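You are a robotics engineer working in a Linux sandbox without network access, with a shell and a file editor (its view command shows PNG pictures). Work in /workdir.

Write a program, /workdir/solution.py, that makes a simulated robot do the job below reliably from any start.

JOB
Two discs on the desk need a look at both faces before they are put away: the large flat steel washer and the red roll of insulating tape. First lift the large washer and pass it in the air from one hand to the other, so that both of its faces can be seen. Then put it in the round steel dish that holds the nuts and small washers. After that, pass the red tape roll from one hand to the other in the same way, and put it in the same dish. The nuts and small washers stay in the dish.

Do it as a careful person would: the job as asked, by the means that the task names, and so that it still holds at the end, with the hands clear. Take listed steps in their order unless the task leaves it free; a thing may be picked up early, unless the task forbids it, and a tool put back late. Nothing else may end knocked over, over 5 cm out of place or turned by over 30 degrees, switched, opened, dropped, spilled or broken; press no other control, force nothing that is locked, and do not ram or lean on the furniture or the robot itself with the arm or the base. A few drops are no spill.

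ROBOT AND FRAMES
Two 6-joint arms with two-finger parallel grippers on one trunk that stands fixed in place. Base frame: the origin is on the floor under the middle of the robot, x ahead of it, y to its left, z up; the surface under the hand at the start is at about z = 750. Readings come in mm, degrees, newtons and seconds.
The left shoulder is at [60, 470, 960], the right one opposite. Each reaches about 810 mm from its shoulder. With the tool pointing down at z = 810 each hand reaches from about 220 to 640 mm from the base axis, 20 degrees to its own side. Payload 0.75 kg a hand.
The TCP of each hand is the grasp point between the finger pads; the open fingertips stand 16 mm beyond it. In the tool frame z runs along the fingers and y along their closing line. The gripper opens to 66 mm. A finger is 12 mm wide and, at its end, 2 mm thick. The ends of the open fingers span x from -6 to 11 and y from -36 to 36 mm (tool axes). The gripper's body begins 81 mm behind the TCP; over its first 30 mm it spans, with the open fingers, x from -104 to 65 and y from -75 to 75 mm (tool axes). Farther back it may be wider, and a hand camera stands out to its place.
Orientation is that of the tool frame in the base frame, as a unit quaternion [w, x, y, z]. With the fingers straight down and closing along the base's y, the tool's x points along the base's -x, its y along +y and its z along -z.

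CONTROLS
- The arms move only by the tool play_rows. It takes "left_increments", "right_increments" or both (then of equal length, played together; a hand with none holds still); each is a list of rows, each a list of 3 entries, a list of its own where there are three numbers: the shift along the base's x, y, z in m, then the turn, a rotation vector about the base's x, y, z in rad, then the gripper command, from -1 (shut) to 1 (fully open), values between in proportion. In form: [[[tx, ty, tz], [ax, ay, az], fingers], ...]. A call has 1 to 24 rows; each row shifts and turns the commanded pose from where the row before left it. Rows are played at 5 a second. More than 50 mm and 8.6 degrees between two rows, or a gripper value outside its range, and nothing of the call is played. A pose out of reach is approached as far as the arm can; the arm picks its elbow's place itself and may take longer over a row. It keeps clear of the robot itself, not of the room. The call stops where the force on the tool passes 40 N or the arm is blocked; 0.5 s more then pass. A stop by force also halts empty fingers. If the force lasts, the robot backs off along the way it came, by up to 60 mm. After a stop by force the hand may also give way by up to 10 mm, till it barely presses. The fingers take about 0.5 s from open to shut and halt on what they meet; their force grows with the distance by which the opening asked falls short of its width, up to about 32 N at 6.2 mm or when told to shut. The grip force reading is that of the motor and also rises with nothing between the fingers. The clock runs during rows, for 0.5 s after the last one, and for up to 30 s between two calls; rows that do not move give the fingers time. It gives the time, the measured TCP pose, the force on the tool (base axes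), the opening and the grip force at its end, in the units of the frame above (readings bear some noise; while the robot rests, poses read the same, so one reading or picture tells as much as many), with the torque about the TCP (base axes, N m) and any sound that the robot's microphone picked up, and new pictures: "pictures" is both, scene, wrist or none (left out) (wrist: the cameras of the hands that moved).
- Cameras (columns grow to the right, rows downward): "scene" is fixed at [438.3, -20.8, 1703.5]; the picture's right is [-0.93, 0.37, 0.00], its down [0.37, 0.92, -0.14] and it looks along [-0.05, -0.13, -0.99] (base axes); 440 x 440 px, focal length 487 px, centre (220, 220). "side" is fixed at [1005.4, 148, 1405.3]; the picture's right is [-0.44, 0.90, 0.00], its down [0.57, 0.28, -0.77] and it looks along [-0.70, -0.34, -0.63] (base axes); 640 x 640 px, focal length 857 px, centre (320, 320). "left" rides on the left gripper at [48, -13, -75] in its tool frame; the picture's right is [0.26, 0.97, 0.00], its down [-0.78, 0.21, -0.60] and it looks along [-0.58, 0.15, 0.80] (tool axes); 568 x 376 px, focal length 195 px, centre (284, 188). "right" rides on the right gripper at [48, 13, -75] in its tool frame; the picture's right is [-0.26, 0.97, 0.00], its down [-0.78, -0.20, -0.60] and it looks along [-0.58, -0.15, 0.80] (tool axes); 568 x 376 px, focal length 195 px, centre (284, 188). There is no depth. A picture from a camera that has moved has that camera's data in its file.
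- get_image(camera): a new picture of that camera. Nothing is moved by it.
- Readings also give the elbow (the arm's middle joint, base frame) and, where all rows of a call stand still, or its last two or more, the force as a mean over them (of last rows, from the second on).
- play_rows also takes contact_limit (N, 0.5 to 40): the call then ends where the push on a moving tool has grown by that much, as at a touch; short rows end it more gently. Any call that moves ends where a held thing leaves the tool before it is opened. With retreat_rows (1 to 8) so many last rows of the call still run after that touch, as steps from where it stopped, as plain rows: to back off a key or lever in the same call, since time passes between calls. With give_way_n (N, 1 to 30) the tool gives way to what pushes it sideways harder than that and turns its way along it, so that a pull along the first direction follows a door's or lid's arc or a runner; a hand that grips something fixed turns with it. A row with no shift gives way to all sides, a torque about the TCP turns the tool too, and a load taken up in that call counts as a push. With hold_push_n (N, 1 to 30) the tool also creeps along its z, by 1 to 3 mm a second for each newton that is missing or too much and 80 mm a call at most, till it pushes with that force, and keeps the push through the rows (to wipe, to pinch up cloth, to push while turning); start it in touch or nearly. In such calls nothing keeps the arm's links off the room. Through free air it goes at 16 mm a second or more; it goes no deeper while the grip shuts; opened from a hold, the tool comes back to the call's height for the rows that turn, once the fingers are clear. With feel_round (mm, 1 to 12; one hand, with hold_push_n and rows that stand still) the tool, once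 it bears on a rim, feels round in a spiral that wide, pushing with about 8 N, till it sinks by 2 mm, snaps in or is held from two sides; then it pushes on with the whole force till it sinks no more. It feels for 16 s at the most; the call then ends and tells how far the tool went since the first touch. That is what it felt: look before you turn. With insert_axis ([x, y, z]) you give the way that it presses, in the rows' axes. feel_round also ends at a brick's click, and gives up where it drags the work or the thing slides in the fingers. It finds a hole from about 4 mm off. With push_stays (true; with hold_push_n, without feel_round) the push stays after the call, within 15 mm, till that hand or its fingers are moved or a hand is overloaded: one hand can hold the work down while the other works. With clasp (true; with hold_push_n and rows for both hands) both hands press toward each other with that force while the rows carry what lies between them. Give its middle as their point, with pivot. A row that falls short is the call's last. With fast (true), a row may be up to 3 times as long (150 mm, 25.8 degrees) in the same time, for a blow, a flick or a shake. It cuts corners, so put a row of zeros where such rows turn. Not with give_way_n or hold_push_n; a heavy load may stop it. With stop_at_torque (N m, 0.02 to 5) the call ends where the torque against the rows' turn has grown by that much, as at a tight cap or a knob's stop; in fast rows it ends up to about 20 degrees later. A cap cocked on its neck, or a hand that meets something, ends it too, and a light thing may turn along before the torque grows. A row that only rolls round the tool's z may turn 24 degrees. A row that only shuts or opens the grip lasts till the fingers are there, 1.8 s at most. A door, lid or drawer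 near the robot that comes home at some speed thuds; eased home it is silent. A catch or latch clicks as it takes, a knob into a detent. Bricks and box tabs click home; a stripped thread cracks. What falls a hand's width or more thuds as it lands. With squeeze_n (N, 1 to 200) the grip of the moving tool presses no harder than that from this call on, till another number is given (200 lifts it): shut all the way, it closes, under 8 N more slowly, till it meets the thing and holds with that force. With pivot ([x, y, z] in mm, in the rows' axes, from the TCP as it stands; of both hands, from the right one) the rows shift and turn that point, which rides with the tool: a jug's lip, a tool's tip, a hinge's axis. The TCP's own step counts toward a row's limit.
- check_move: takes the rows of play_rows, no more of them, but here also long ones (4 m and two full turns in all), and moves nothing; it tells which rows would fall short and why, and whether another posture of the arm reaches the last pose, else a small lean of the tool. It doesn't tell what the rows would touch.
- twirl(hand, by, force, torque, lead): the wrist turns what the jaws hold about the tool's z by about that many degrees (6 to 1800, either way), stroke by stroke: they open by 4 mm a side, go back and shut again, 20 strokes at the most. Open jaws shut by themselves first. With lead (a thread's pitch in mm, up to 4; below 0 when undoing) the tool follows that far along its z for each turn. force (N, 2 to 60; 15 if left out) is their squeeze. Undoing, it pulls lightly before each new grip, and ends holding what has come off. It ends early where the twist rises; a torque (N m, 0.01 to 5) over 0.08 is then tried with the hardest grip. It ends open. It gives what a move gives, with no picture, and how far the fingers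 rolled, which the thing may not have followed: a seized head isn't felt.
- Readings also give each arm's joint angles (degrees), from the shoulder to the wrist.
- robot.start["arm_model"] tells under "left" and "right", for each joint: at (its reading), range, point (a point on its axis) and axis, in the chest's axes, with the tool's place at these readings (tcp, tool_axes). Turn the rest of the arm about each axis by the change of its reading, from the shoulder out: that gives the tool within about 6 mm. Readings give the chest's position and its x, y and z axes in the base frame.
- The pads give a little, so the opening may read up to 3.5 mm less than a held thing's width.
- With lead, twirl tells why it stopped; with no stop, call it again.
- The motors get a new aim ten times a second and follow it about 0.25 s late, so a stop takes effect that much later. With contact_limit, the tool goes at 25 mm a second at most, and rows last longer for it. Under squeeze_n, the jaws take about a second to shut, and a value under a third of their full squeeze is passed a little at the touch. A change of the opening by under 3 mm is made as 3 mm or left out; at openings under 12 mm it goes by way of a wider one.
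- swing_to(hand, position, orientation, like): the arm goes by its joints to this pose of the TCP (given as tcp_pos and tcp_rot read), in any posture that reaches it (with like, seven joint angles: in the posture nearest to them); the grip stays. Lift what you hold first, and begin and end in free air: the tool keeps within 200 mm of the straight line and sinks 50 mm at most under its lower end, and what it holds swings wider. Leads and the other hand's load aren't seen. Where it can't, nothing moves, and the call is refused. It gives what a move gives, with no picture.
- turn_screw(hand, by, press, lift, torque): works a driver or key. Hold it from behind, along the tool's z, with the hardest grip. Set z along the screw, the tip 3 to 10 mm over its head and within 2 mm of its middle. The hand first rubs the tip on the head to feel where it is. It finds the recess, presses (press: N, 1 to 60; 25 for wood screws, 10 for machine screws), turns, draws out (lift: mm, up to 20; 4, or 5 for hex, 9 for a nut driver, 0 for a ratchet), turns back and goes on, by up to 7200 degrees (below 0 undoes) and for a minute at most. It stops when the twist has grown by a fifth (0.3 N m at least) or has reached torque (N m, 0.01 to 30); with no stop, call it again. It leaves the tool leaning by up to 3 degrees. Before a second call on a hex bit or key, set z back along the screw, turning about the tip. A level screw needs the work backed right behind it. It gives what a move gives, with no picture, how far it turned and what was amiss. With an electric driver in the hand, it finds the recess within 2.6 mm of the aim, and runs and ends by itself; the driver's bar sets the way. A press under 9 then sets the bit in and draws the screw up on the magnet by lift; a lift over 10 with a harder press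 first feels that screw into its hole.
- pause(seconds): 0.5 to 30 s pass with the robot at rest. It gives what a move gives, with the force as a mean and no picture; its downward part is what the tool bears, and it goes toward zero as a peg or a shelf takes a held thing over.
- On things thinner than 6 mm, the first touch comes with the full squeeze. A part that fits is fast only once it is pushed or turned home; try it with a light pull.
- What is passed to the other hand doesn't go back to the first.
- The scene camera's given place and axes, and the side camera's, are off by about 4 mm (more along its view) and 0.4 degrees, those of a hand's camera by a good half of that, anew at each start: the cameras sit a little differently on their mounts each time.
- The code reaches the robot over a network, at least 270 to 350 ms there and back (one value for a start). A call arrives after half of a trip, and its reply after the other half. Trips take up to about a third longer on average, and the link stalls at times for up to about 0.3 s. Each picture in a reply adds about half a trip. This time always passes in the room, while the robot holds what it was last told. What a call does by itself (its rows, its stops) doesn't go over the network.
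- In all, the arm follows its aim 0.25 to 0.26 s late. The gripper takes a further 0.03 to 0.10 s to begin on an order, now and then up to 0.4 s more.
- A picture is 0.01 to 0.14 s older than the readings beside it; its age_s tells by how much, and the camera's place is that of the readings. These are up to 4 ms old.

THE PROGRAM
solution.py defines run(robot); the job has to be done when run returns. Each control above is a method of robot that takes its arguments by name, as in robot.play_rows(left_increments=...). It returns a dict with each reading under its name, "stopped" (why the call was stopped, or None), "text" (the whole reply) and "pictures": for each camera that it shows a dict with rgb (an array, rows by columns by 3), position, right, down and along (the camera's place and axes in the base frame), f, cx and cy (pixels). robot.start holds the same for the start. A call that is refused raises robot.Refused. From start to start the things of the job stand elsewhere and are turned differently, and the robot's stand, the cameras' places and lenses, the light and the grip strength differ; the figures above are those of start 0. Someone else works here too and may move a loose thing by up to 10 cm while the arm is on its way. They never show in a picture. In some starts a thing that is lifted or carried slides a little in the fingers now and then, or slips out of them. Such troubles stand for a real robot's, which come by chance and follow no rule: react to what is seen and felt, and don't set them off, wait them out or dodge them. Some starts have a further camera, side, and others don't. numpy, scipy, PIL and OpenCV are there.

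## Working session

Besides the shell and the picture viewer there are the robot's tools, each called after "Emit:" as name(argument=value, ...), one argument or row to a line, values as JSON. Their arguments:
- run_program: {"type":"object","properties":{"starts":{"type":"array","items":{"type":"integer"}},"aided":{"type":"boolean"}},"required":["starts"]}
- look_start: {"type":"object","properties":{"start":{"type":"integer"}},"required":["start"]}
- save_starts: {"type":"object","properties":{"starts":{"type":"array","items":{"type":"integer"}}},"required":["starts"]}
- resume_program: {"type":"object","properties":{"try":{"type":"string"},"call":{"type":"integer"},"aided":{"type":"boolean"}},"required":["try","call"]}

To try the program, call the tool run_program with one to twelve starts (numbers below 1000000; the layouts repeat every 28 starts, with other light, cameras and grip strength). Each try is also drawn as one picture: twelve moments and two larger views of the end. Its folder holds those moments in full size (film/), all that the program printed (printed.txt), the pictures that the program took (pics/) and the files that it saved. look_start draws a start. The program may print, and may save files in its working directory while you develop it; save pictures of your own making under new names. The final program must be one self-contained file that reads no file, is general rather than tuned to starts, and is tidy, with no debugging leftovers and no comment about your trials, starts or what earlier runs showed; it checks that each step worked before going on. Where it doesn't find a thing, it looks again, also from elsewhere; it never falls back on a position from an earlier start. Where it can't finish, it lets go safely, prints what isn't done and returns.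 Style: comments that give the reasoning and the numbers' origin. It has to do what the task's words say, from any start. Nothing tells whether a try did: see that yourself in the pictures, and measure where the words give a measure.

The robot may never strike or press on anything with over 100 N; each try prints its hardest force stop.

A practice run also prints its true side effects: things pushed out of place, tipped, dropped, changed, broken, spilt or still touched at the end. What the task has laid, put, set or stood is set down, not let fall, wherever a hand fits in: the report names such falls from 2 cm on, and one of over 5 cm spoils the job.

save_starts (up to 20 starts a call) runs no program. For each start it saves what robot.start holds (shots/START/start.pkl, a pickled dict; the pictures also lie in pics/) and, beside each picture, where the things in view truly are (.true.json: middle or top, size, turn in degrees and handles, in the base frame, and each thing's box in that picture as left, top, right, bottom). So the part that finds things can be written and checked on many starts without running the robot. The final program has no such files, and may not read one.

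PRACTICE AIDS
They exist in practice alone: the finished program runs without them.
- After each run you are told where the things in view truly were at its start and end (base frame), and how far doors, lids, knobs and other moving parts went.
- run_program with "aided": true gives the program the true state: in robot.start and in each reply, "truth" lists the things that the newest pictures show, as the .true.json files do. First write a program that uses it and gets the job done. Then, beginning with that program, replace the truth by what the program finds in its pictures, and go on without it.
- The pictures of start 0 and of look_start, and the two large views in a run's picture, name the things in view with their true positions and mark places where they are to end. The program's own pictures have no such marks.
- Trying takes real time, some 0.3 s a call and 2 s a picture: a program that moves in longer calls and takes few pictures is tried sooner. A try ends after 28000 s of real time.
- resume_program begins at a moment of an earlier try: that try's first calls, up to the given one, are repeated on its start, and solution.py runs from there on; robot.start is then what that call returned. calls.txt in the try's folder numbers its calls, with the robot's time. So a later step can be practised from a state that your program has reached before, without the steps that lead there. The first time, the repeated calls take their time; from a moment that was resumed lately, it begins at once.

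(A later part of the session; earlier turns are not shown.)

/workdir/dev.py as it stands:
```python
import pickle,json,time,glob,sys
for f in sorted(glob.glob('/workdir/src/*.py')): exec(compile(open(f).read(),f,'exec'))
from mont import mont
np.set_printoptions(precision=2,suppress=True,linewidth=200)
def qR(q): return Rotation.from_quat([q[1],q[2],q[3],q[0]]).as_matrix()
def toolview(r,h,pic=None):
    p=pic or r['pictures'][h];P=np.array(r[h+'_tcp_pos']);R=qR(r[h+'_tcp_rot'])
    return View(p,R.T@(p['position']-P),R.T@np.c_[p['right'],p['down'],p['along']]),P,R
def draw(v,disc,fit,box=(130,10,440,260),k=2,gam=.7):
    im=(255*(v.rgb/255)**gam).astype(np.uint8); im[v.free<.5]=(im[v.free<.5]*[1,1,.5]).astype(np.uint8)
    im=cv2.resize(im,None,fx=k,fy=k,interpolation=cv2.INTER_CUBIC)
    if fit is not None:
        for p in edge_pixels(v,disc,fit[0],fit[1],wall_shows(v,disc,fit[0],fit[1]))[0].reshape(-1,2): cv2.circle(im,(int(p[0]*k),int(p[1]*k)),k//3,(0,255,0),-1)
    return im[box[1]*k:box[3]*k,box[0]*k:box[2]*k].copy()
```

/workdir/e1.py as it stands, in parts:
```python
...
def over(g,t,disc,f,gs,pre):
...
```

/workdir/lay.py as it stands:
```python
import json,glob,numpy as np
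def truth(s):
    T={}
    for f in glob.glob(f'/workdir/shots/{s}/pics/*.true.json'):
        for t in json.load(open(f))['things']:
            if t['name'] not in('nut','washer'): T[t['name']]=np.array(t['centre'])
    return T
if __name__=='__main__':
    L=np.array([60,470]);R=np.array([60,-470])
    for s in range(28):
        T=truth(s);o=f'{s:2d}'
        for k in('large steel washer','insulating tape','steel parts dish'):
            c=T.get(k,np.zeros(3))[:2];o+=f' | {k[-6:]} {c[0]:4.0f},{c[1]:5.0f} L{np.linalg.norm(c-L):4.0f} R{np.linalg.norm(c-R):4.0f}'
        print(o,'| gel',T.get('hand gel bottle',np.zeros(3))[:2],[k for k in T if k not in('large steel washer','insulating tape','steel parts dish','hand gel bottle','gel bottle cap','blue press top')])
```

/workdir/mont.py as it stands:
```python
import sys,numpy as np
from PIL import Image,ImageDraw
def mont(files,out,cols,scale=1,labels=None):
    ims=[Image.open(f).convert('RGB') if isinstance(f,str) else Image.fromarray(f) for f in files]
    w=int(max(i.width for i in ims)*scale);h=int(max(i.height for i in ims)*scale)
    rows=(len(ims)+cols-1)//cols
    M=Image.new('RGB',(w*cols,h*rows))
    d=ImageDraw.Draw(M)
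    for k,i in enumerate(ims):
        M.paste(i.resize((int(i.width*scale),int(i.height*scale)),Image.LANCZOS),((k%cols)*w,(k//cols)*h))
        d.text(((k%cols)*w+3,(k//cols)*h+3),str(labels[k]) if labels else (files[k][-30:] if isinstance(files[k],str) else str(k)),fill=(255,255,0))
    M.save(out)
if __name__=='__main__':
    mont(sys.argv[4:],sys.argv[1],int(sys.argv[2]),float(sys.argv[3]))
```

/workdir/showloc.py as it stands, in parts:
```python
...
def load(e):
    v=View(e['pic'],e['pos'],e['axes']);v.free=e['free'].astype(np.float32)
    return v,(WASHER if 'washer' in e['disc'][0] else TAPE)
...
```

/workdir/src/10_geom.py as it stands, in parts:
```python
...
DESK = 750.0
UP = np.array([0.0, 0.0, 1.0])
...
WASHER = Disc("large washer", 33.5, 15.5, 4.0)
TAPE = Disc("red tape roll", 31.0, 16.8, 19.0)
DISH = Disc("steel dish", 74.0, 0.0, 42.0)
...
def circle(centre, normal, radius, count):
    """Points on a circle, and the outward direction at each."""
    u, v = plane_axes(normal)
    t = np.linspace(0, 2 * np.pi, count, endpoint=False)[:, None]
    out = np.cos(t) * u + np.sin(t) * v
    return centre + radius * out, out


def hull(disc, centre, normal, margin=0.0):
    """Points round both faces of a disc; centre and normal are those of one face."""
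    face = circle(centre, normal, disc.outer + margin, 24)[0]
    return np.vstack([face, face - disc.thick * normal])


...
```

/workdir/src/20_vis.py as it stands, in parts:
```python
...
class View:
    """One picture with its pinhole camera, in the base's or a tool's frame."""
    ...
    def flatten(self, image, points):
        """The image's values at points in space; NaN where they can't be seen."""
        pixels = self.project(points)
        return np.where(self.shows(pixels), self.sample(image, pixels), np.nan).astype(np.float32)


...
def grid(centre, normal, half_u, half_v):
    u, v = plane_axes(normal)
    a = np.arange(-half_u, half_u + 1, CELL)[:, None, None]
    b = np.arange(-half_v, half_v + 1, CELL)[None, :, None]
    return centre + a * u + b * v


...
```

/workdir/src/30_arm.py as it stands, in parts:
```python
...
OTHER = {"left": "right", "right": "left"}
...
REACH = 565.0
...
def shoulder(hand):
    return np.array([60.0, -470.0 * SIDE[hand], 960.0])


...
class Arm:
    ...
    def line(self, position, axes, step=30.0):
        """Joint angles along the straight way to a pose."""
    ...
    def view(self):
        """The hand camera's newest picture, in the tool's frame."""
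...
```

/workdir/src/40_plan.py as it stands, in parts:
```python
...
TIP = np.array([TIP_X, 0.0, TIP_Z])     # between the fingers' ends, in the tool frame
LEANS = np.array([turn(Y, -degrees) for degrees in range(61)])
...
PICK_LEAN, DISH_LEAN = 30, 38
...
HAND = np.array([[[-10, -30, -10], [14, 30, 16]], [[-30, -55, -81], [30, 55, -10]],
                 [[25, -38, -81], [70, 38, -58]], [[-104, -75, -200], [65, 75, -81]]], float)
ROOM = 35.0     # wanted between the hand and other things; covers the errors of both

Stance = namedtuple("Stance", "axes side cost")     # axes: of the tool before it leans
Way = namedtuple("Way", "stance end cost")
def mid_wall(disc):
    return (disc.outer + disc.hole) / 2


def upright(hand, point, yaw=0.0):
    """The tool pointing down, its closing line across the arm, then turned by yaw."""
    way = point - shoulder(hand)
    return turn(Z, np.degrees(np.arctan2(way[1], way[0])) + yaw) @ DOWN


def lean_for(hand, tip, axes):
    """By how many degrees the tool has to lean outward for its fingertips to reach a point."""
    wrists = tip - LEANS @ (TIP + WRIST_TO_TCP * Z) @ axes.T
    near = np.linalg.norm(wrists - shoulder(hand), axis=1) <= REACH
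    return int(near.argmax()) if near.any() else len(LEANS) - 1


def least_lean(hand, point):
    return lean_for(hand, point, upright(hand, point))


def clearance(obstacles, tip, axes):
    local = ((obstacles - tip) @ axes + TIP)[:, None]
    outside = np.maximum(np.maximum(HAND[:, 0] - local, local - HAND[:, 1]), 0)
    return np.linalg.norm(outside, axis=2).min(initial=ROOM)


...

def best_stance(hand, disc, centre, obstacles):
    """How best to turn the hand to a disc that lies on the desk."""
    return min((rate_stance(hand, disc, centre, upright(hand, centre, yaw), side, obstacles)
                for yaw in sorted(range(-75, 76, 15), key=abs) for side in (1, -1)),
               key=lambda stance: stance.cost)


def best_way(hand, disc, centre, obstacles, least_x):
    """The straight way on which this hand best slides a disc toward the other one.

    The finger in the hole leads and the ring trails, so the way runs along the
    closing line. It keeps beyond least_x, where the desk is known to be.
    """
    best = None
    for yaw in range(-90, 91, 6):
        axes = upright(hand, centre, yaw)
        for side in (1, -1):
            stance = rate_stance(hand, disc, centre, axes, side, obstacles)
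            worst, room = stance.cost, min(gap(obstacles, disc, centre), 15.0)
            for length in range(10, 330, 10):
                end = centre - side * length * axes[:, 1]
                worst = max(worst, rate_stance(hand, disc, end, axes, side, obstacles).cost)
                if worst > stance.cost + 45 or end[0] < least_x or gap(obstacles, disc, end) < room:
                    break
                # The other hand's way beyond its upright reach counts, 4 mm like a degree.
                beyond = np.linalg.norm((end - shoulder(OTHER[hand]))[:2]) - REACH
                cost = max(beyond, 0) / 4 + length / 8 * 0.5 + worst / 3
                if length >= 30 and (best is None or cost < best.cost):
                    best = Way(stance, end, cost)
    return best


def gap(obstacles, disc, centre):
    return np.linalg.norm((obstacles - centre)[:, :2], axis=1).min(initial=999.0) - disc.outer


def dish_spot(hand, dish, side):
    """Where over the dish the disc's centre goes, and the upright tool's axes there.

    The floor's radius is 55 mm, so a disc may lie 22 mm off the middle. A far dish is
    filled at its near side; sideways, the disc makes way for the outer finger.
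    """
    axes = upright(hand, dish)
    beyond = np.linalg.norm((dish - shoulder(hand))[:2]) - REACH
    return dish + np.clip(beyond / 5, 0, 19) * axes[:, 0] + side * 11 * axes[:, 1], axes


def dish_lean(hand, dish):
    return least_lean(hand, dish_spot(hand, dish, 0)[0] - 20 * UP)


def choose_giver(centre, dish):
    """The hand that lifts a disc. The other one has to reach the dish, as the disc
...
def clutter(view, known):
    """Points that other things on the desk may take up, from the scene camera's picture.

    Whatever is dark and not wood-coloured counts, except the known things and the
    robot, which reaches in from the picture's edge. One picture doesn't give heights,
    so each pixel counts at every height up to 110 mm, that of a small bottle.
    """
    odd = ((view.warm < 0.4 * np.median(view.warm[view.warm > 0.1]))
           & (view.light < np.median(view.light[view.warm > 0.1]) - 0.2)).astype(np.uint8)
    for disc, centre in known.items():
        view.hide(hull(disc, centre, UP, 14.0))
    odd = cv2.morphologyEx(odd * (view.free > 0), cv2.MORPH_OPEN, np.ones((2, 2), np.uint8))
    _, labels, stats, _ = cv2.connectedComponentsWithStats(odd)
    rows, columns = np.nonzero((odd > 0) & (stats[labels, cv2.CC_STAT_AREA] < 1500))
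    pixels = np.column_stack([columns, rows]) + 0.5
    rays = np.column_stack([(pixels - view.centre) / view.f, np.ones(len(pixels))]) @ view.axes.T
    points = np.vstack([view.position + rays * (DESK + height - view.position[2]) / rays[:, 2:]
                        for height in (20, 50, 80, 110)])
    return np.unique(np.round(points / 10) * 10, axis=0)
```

View /workdir/v/a.png

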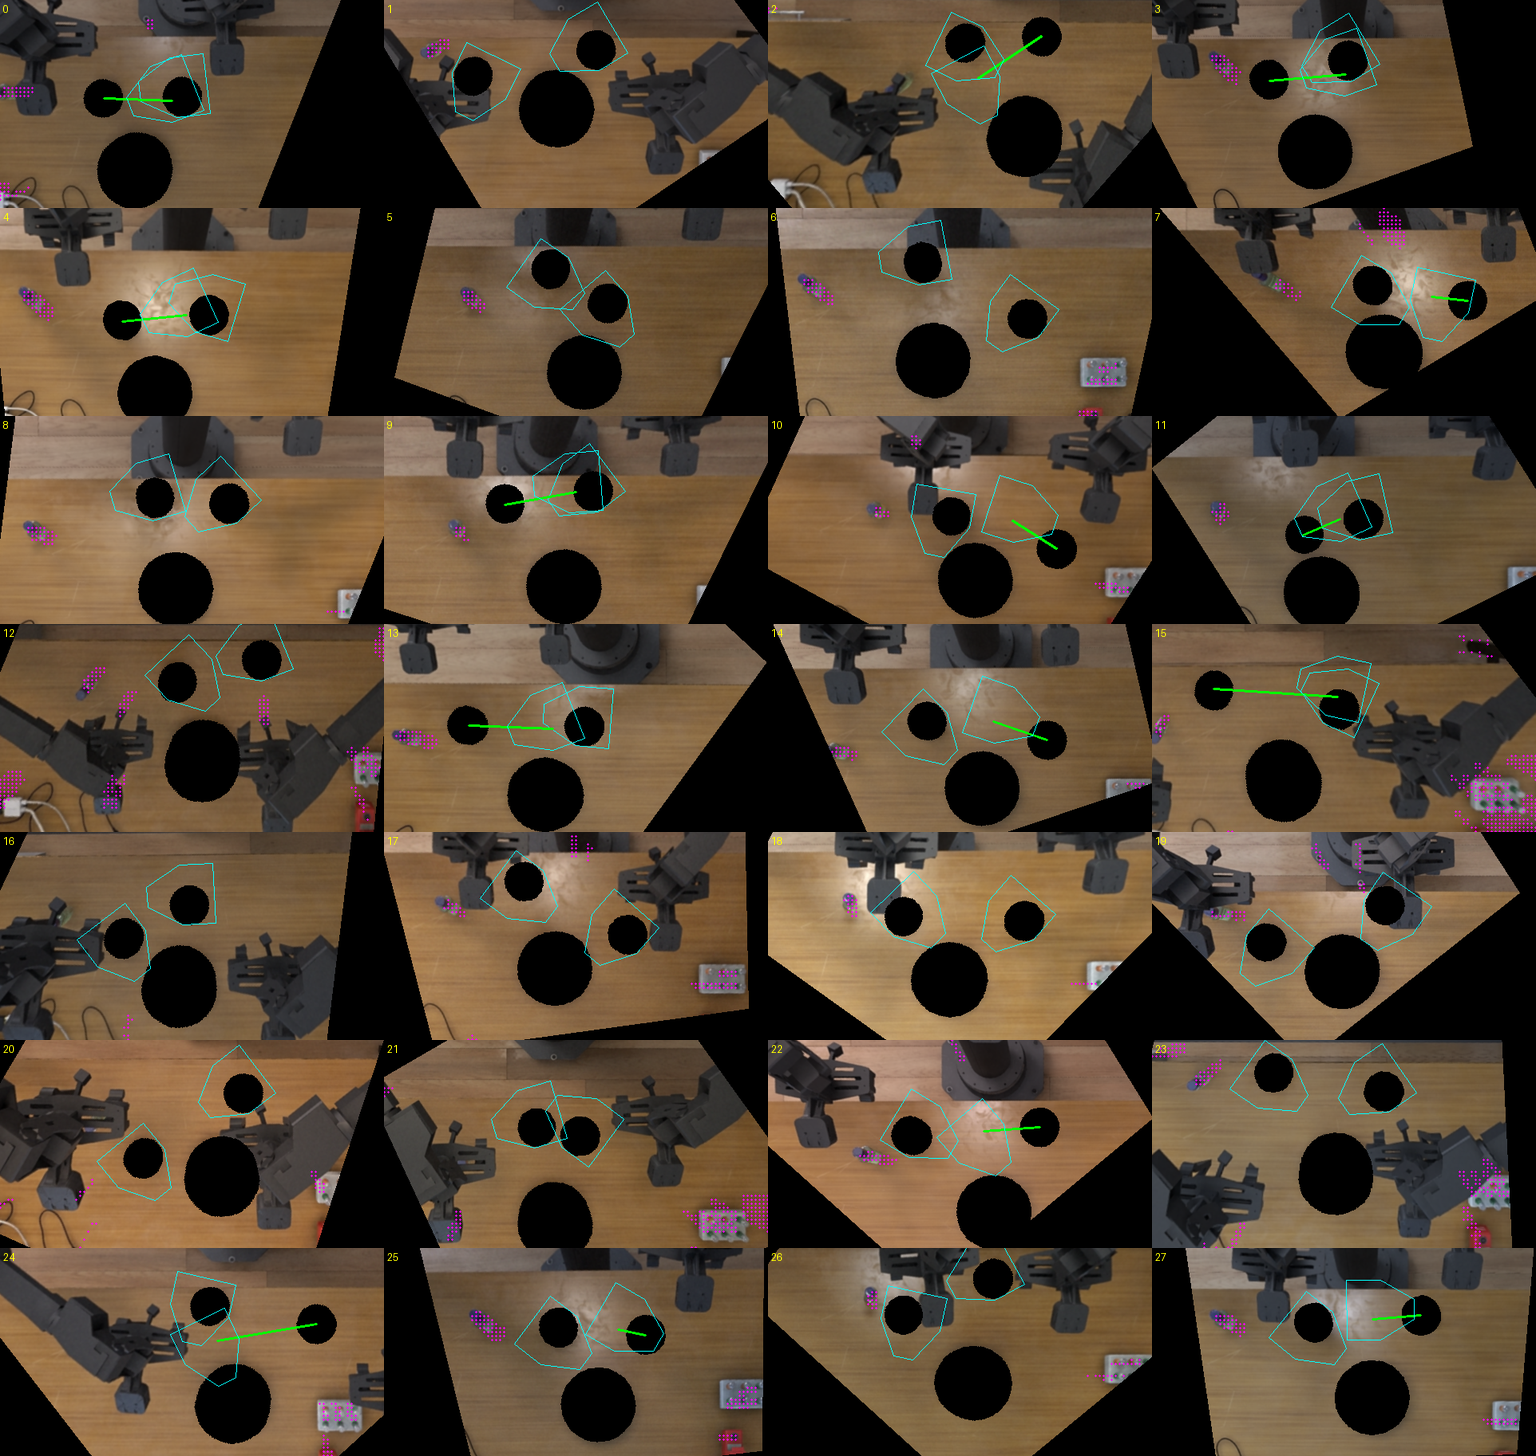

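```bash
cd /workdir; cat > t.py <<'E'
exec(open('dev.py').read())
from lay import truth
def edge_score(view):
    P=grid(np.array([330,0,DESK]),UP,150,300)
    f=np.array([view.flatten(view.light,P)/0.3,view.flatten(view.warm,P)/0.1])
    step=np.minimum(np.linalg.norm(f[:,3:]-f[:,:-3],axis=0),1)
    return P[:-3,0,0]+3,np.nanmedian(step,axis=1)
ims=[]
for s in range(40):
    r=pickle.load(open(f'shots/{s}/start.pkl','rb'));T=truth(s)
    v=View(r['pictures']['scene'])
    x,sc=edge_score(v)
    im=np.ascontiguousarray(np.nan_to_num(np.dstack([v.flatten(v.rgb[...,k],grid(np.array([330,0,750.]),UP,150,300)) for k in range(3)])).astype(np.uint8))
    cv2.polylines(im,[np.c_[np.nan_to_num(sc)*250,(x-180)/2].astype(np.int32)],False,(0,255,0))
    cv2.line(im,(25,0),(25,150),(255,0,0))
    ims.append(im)
mont(ims,'v/a.png',5,1,list(range(40)))
E
python3 t.py 2>&1 | tail -3
```

```text
(no output)
```

View /workdir/v/a.png

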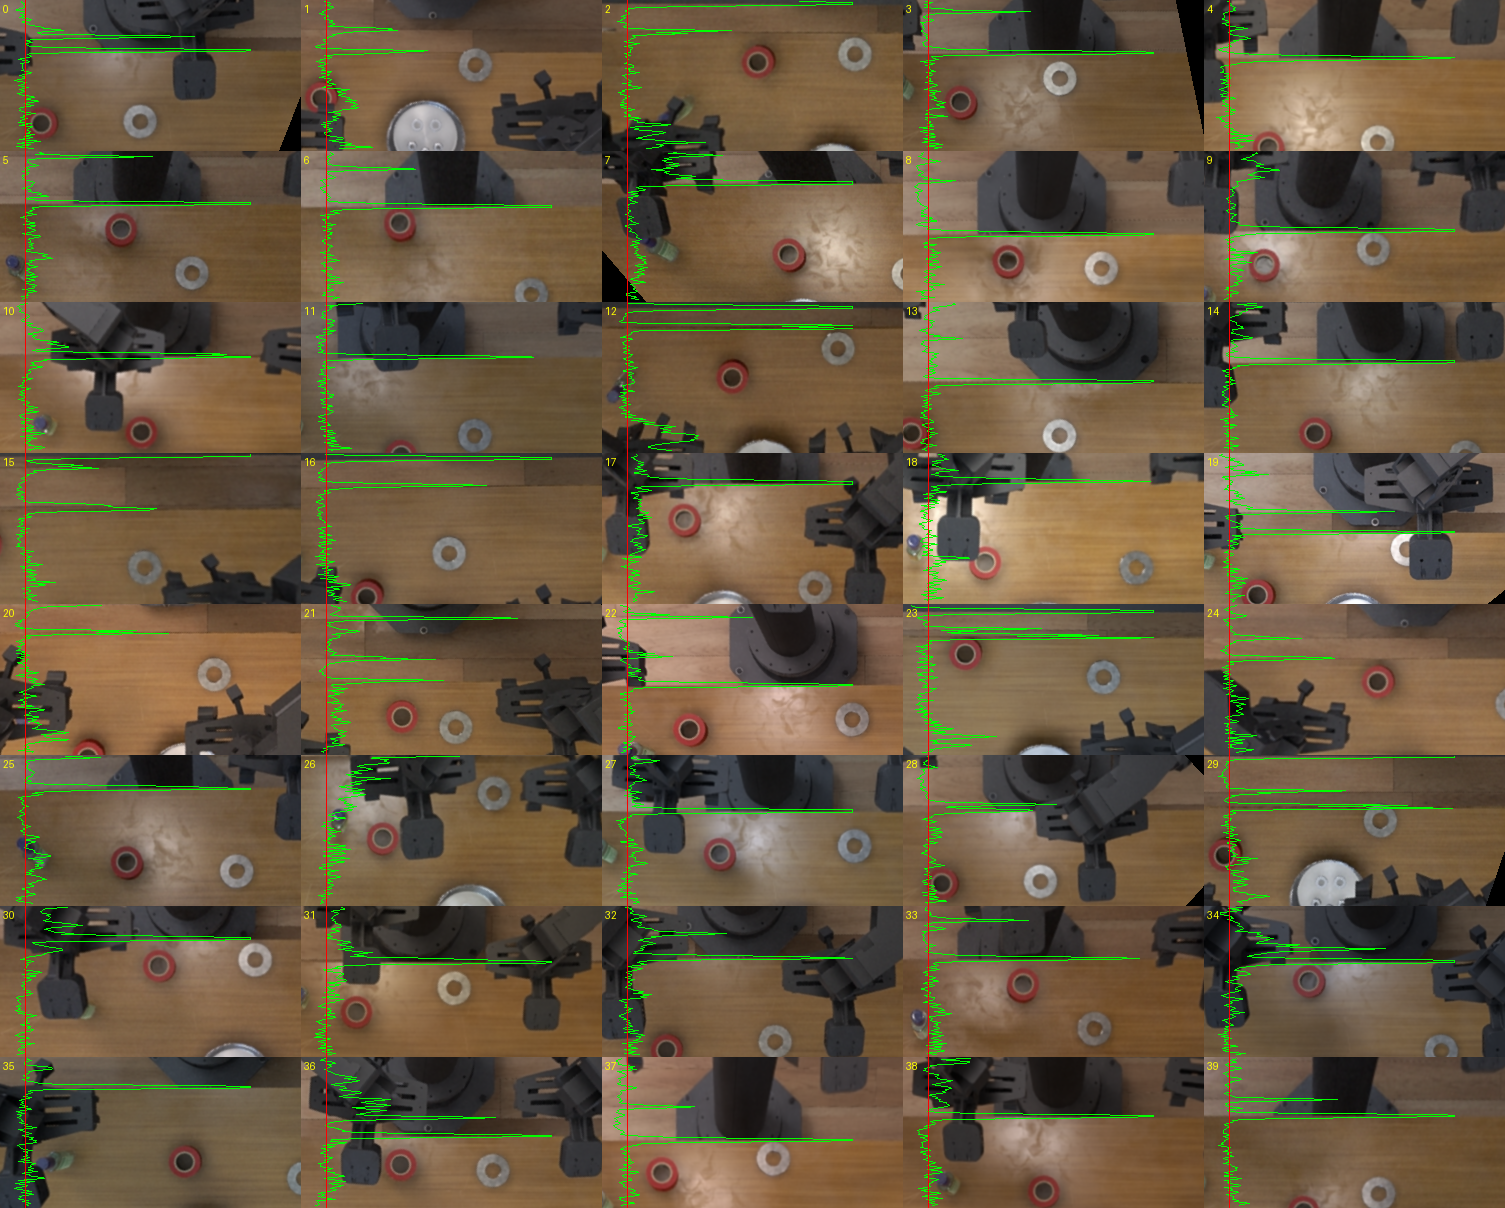

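```bash
cd /workdir; python3 - <<'E'
s=open('src/40_plan.py').read()
def sub(a,b):
    global s
    assert s.count(a)==1,(a,s.count(a)); s=s.replace(a,b)
sub('''ROOM = 35.0     # wanted between the hand and other things; covers the errors of both
''','''# Obstacles are rows of x, y, z and the room wanted round that point. It covers the
# errors of hand and camera, and is larger for things that might be tall and tip over.
ROOM_KNOWN, ROOM_CLUTTER = 15.0, 35.0
''')
a=s.index('def clearance(');b=s.index('def best_stance(')
s=s[:a]+'''def missing_room(obstacles, tip, axes):
    local = ((obstacles[:, :3] - tip) @ axes + TIP)[:, None]
    outside = np.maximum(np.maximum(HAND[:, 0] - local, local - HAND[:, 1]), 0)
    return (obstacles[:, 3:] - np.linalg.norm(outside, axis=2)).max(initial=0.0)


def rate_stance(hand, disc, centre, axes, side, obstacles):
    """A stance with its cost: 1 for a degree of lean, 2 for a mm of missing room."""
    tip = centre - side * mid_wall(disc) * axes[:, 1] - disc.thick * UP
    lean = lean_for(hand, tip, axes)
    cost = lean + 2 * missing_room(obstacles, tip, axes @ LEANS[lean])
    return Stance(axes, side, cost + 10 * max(lean - PICK_LEAN, 0))


'''+s[b:]
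a=s.index('def best_way(');b=s.index('def dish_spot(')
s=s[:a]+'''def best_way(hand, disc, centre, obstacles, least_x):
    """The straight way on which this hand best slides a disc toward the other one.

    The finger in the hole leads and the ring trails, so the way runs along the
    closing line. It keeps beyond least_x, clear of the desk's edge.
    """
    def gap(place):
        return np.linalg.norm(obstacles[:, :2] - place[:2], axis=1).min(initial=999) - disc.outer

    ways = []
    for yaw in range(-90, 91, 6):
        axes = upright(hand, centre, yaw)
        for side in (1, -1):
            stance = rate_stance(hand, disc, centre, axes, side, obstacles)
            worst = stance.cost
            for length in range(10, 330, 10):
                end = centre - side * length * axes[:, 1]
                worst = max(worst, rate_stance(hand, disc, end, axes, side, obstacles).cost)
                if (worst > stance.cost + 25 or end[0] < min(least_x, centre[0])
                        or gap(end) < min(gap(centre), ROOM_KNOWN)):
                    break
                # What is left beyond the other hand's upright reach: 4 mm are a degree of lean.
                beyond = max(np.linalg.norm((end - shoulder(OTHER[hand]))[:2]) - REACH, 0) / 4
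                if length >= 30:
                    ways.append(Way(stance, end, beyond + 3 * max(beyond - 15, 0) + length / 8 + worst))
    return min(ways, key=lambda way: way.cost, default=None)


'''+s[b:]
sub('''    return np.unique(np.round(points / 10) * 10, axis=0)
''','''    return np.unique(np.round(points / 10) * 10, axis=0)


def desk_edge(view, inside):
    """The x of the desk's near edge: the first long line across, from an x on the desk."""
    points = grid(np.array([inside - 150, 0.0, DESK]), UP, 120, 300)
    flat = np.array([view.flatten(view.light, points) / 0.3, view.flatten(view.warm, points) / 0.1])
    step = np.ma.median(np.ma.masked_invalid(flat[:, 3:] - flat[:, :-3]), axis=2).filled(0)
    # The edge gives 0.5 and more, the wood's grain 0.1.
    lines = points[3:, 0, 0][np.linalg.norm(step, axis=0) > 0.3]
    return lines.max() if len(lines) else inside - 35
''')
open('src/40_plan.py','w').write(s)
E
cat > t.py <<'E'
exec(open('dev.py').read())
from lay import truth
ims=[]
for s in range(28):
    r=pickle.load(open(f'shots/{s}/start.pkl','rb'));T=truth(s)
    v=View(r['pictures']['scene'])
    known={d:np.r_[T[n][:2],DESK+d.thick] for d,n in((WASHER,'large steel washer'),(TAPE,'insulating tape'),(DISH,'steel parts dish'))}
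    im=np.ascontiguousarray(np.nan_to_num(np.dstack([v.flatten(v.rgb[...,k],grid(np.array([450,0,750.]),UP,260,480)) for k in range(3)])).astype(np.uint8))
    e=desk_edge(v,min(known[WASHER][0],known[TAPE][0]))
    P=clutter(v,known)
    o=f'{s} edge {e:.0f}'
    px=lambda p:(int((p[1]+480)/2),int((p[0]-190)/2))
    cv2.line(im,px([e,-400]),px([e,400]),(255,255,0))
    for p in P: cv2.circle(im,px(p),1,(255,0,255),-1)
    dr=False
    for d in(WASHER,TAPE):
        others=[WASHER,TAPE,DISH] if d is WASHER else [DISH]
        O=np.vstack([np.insert(P,3,ROOM_CLUTTER,1)]+[np.insert(hull(k,known[k],UP),3,ROOM_KNOWN,1) for k in others if k is not d])
        h=choose_giver(known[d],known[DISH]);c=known[d]
        o+=f' | {d.name[-6:]} {h[0]} pick {least_lean(h,c)} place {dish_lean(OTHER[h],known[DISH])}'
        for _ in range(3):
          if least_lean(h,c)>PICK_LEAN:
            dr=True
            w=best_way(OTHER[h],d,c,O,e+50)
            if w: o+=f' drag {np.linalg.norm(w.end-c):.0f} st{w.stance.cost:.0f} -> {least_lean(h,w.end)}';cv2.line(im,px(c),px(w.end),(0,255,0),2);c=w.end
        st=best_stance(h,d,c,O);o+=f' cost {st.cost:.0f}'
        tip=c-st.side*mid_wall(d)*st.axes[:,1]
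        cv2.polylines(im,[np.array([px(tip+st.axes@[x,y,0]) for x,y in((-104,-25),(-20,-75),(65,-75),(65,75),(-20,75),(-104,25))])],True,(0,255,255))
    print(o)
    if dr: ims.append(im)
mont(ims,'v/a.png',4,.8)
E
python3 t.py
```

```text
0 edge 286 | washer l pick 16 place 18 cost 14 | e roll l pick 60 place 18 drag 220 st0 -> 2 cost 0
1 edge 244 | washer l pick 0 place 4 cost 0 | e roll r pick 0 place 20 cost 0
2 edge 245 | washer r pick 44 place 0 drag 140 st0 -> 17 cost 15 | e roll r pick 0 place 0 cost 0
3 edge 292 | washer l pick 0 place 20 cost 0 | e roll l pick 55 place 20 drag 180 st21 -> 6 cost 0
4 edge 304 | washer l pick 6 place 36 cost 0 | e roll l pick 60 place 36 drag 200 st0 -> 2 cost 0
5 edge 290 | washer r pick 28 place 36 cost 27 | e roll r pick 0 place 36 cost 0
6 edge 298 | washer l pick 0 place 22 cost 0 | e roll l pick 17 place 22 cost 16
7 edge 251 | washer r pick 60 place 12 drag 140 st0 -> 50 drag 30 st1 -> 56 drag 30 st1 -> 51 cost 326 | e roll r pick 21 place 12 cost 21
8 edge 352 | washer l pick 0 place 37 cost 0 | e roll l pick 26 place 37 cost 25
9 edge 346 | washer l pick 0 place 36 cost 0 | e roll l pick 56 place 36 drag 130 st0 -> 17 cost 15
10 edge 296 | washer r pick 60 place 31 drag 280 st0 -> 3 cost 0 | e roll r pick 8 place 31 cost 3
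11 edge 297 | washer l pick 3 place 35 cost 0 | e roll l pick 45 place 35 drag 160 st0 -> 1 cost 0
12 edge 239 | washer l pick 0 place 27 cost 0 | e roll r pick 0 place 17 cost 0
13 edge 347 | washer l pick 9 place 30 cost 5 | e roll l pick 60 place 30 drag 220 st0 -> 18 cost 17
14 edge 305 | washer r pick 60 place 28 drag 240 st0 -> 2 cost 0 | e roll r pick 0 place 28 cost 0
15 edge 299 | washer l pick 8 place 9 cost 4 | e roll l pick 60 place 9 drag 290 st0 -> 9 cost 6
16 edge 248 | washer l pick 3 place 25 cost 0 | e roll r pick 0 place 37 cost 0
17 edge 248 | washer l pick 0 place 16 cost 0 | e roll r pick 0 place 35 cost 0
18 edge 242 | washer l pick 0 place 23 cost 0 | e roll r pick 0 place 37 cost 0
19 edge 344 | washer l pick 0 place 25 cost 45 | e roll r pick 0 place 25 cost 10
20 edge 242 | washer l pick 0 place 38 cost 0 | e roll r pick 0 place 10 cost 0
21 edge 335 | washer l pick 8 place 37 cost 3 | e roll l pick 29 place 37 cost 28
22 edge 347 | washer r pick 60 place 27 drag 150 st0 -> 17 cost 16 | e roll r pick 0 place 27 cost 27
23 edge 233 | washer l pick 0 place 17 cost 0 | e roll r pick 0 place 24 cost 0
24 edge 252 | washer r pick 60 place 14 drag 270 st0 -> 20 cost 19 | e roll r pick 7 place 14 cost 0
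25 edge 252 | washer r pick 55 place 24 drag 170 st0 -> 1 cost 0 | e roll r pick 0 place 24 cost 0
26 edge 185 | washer l pick 0 place 28 cost 0 | e roll r pick 0 place 19 cost 31
27 edge 299 | washer r pick 52 place 19 drag 140 st0 -> 11 cost 9 | e roll r pick 0 place 19 cost 0
```

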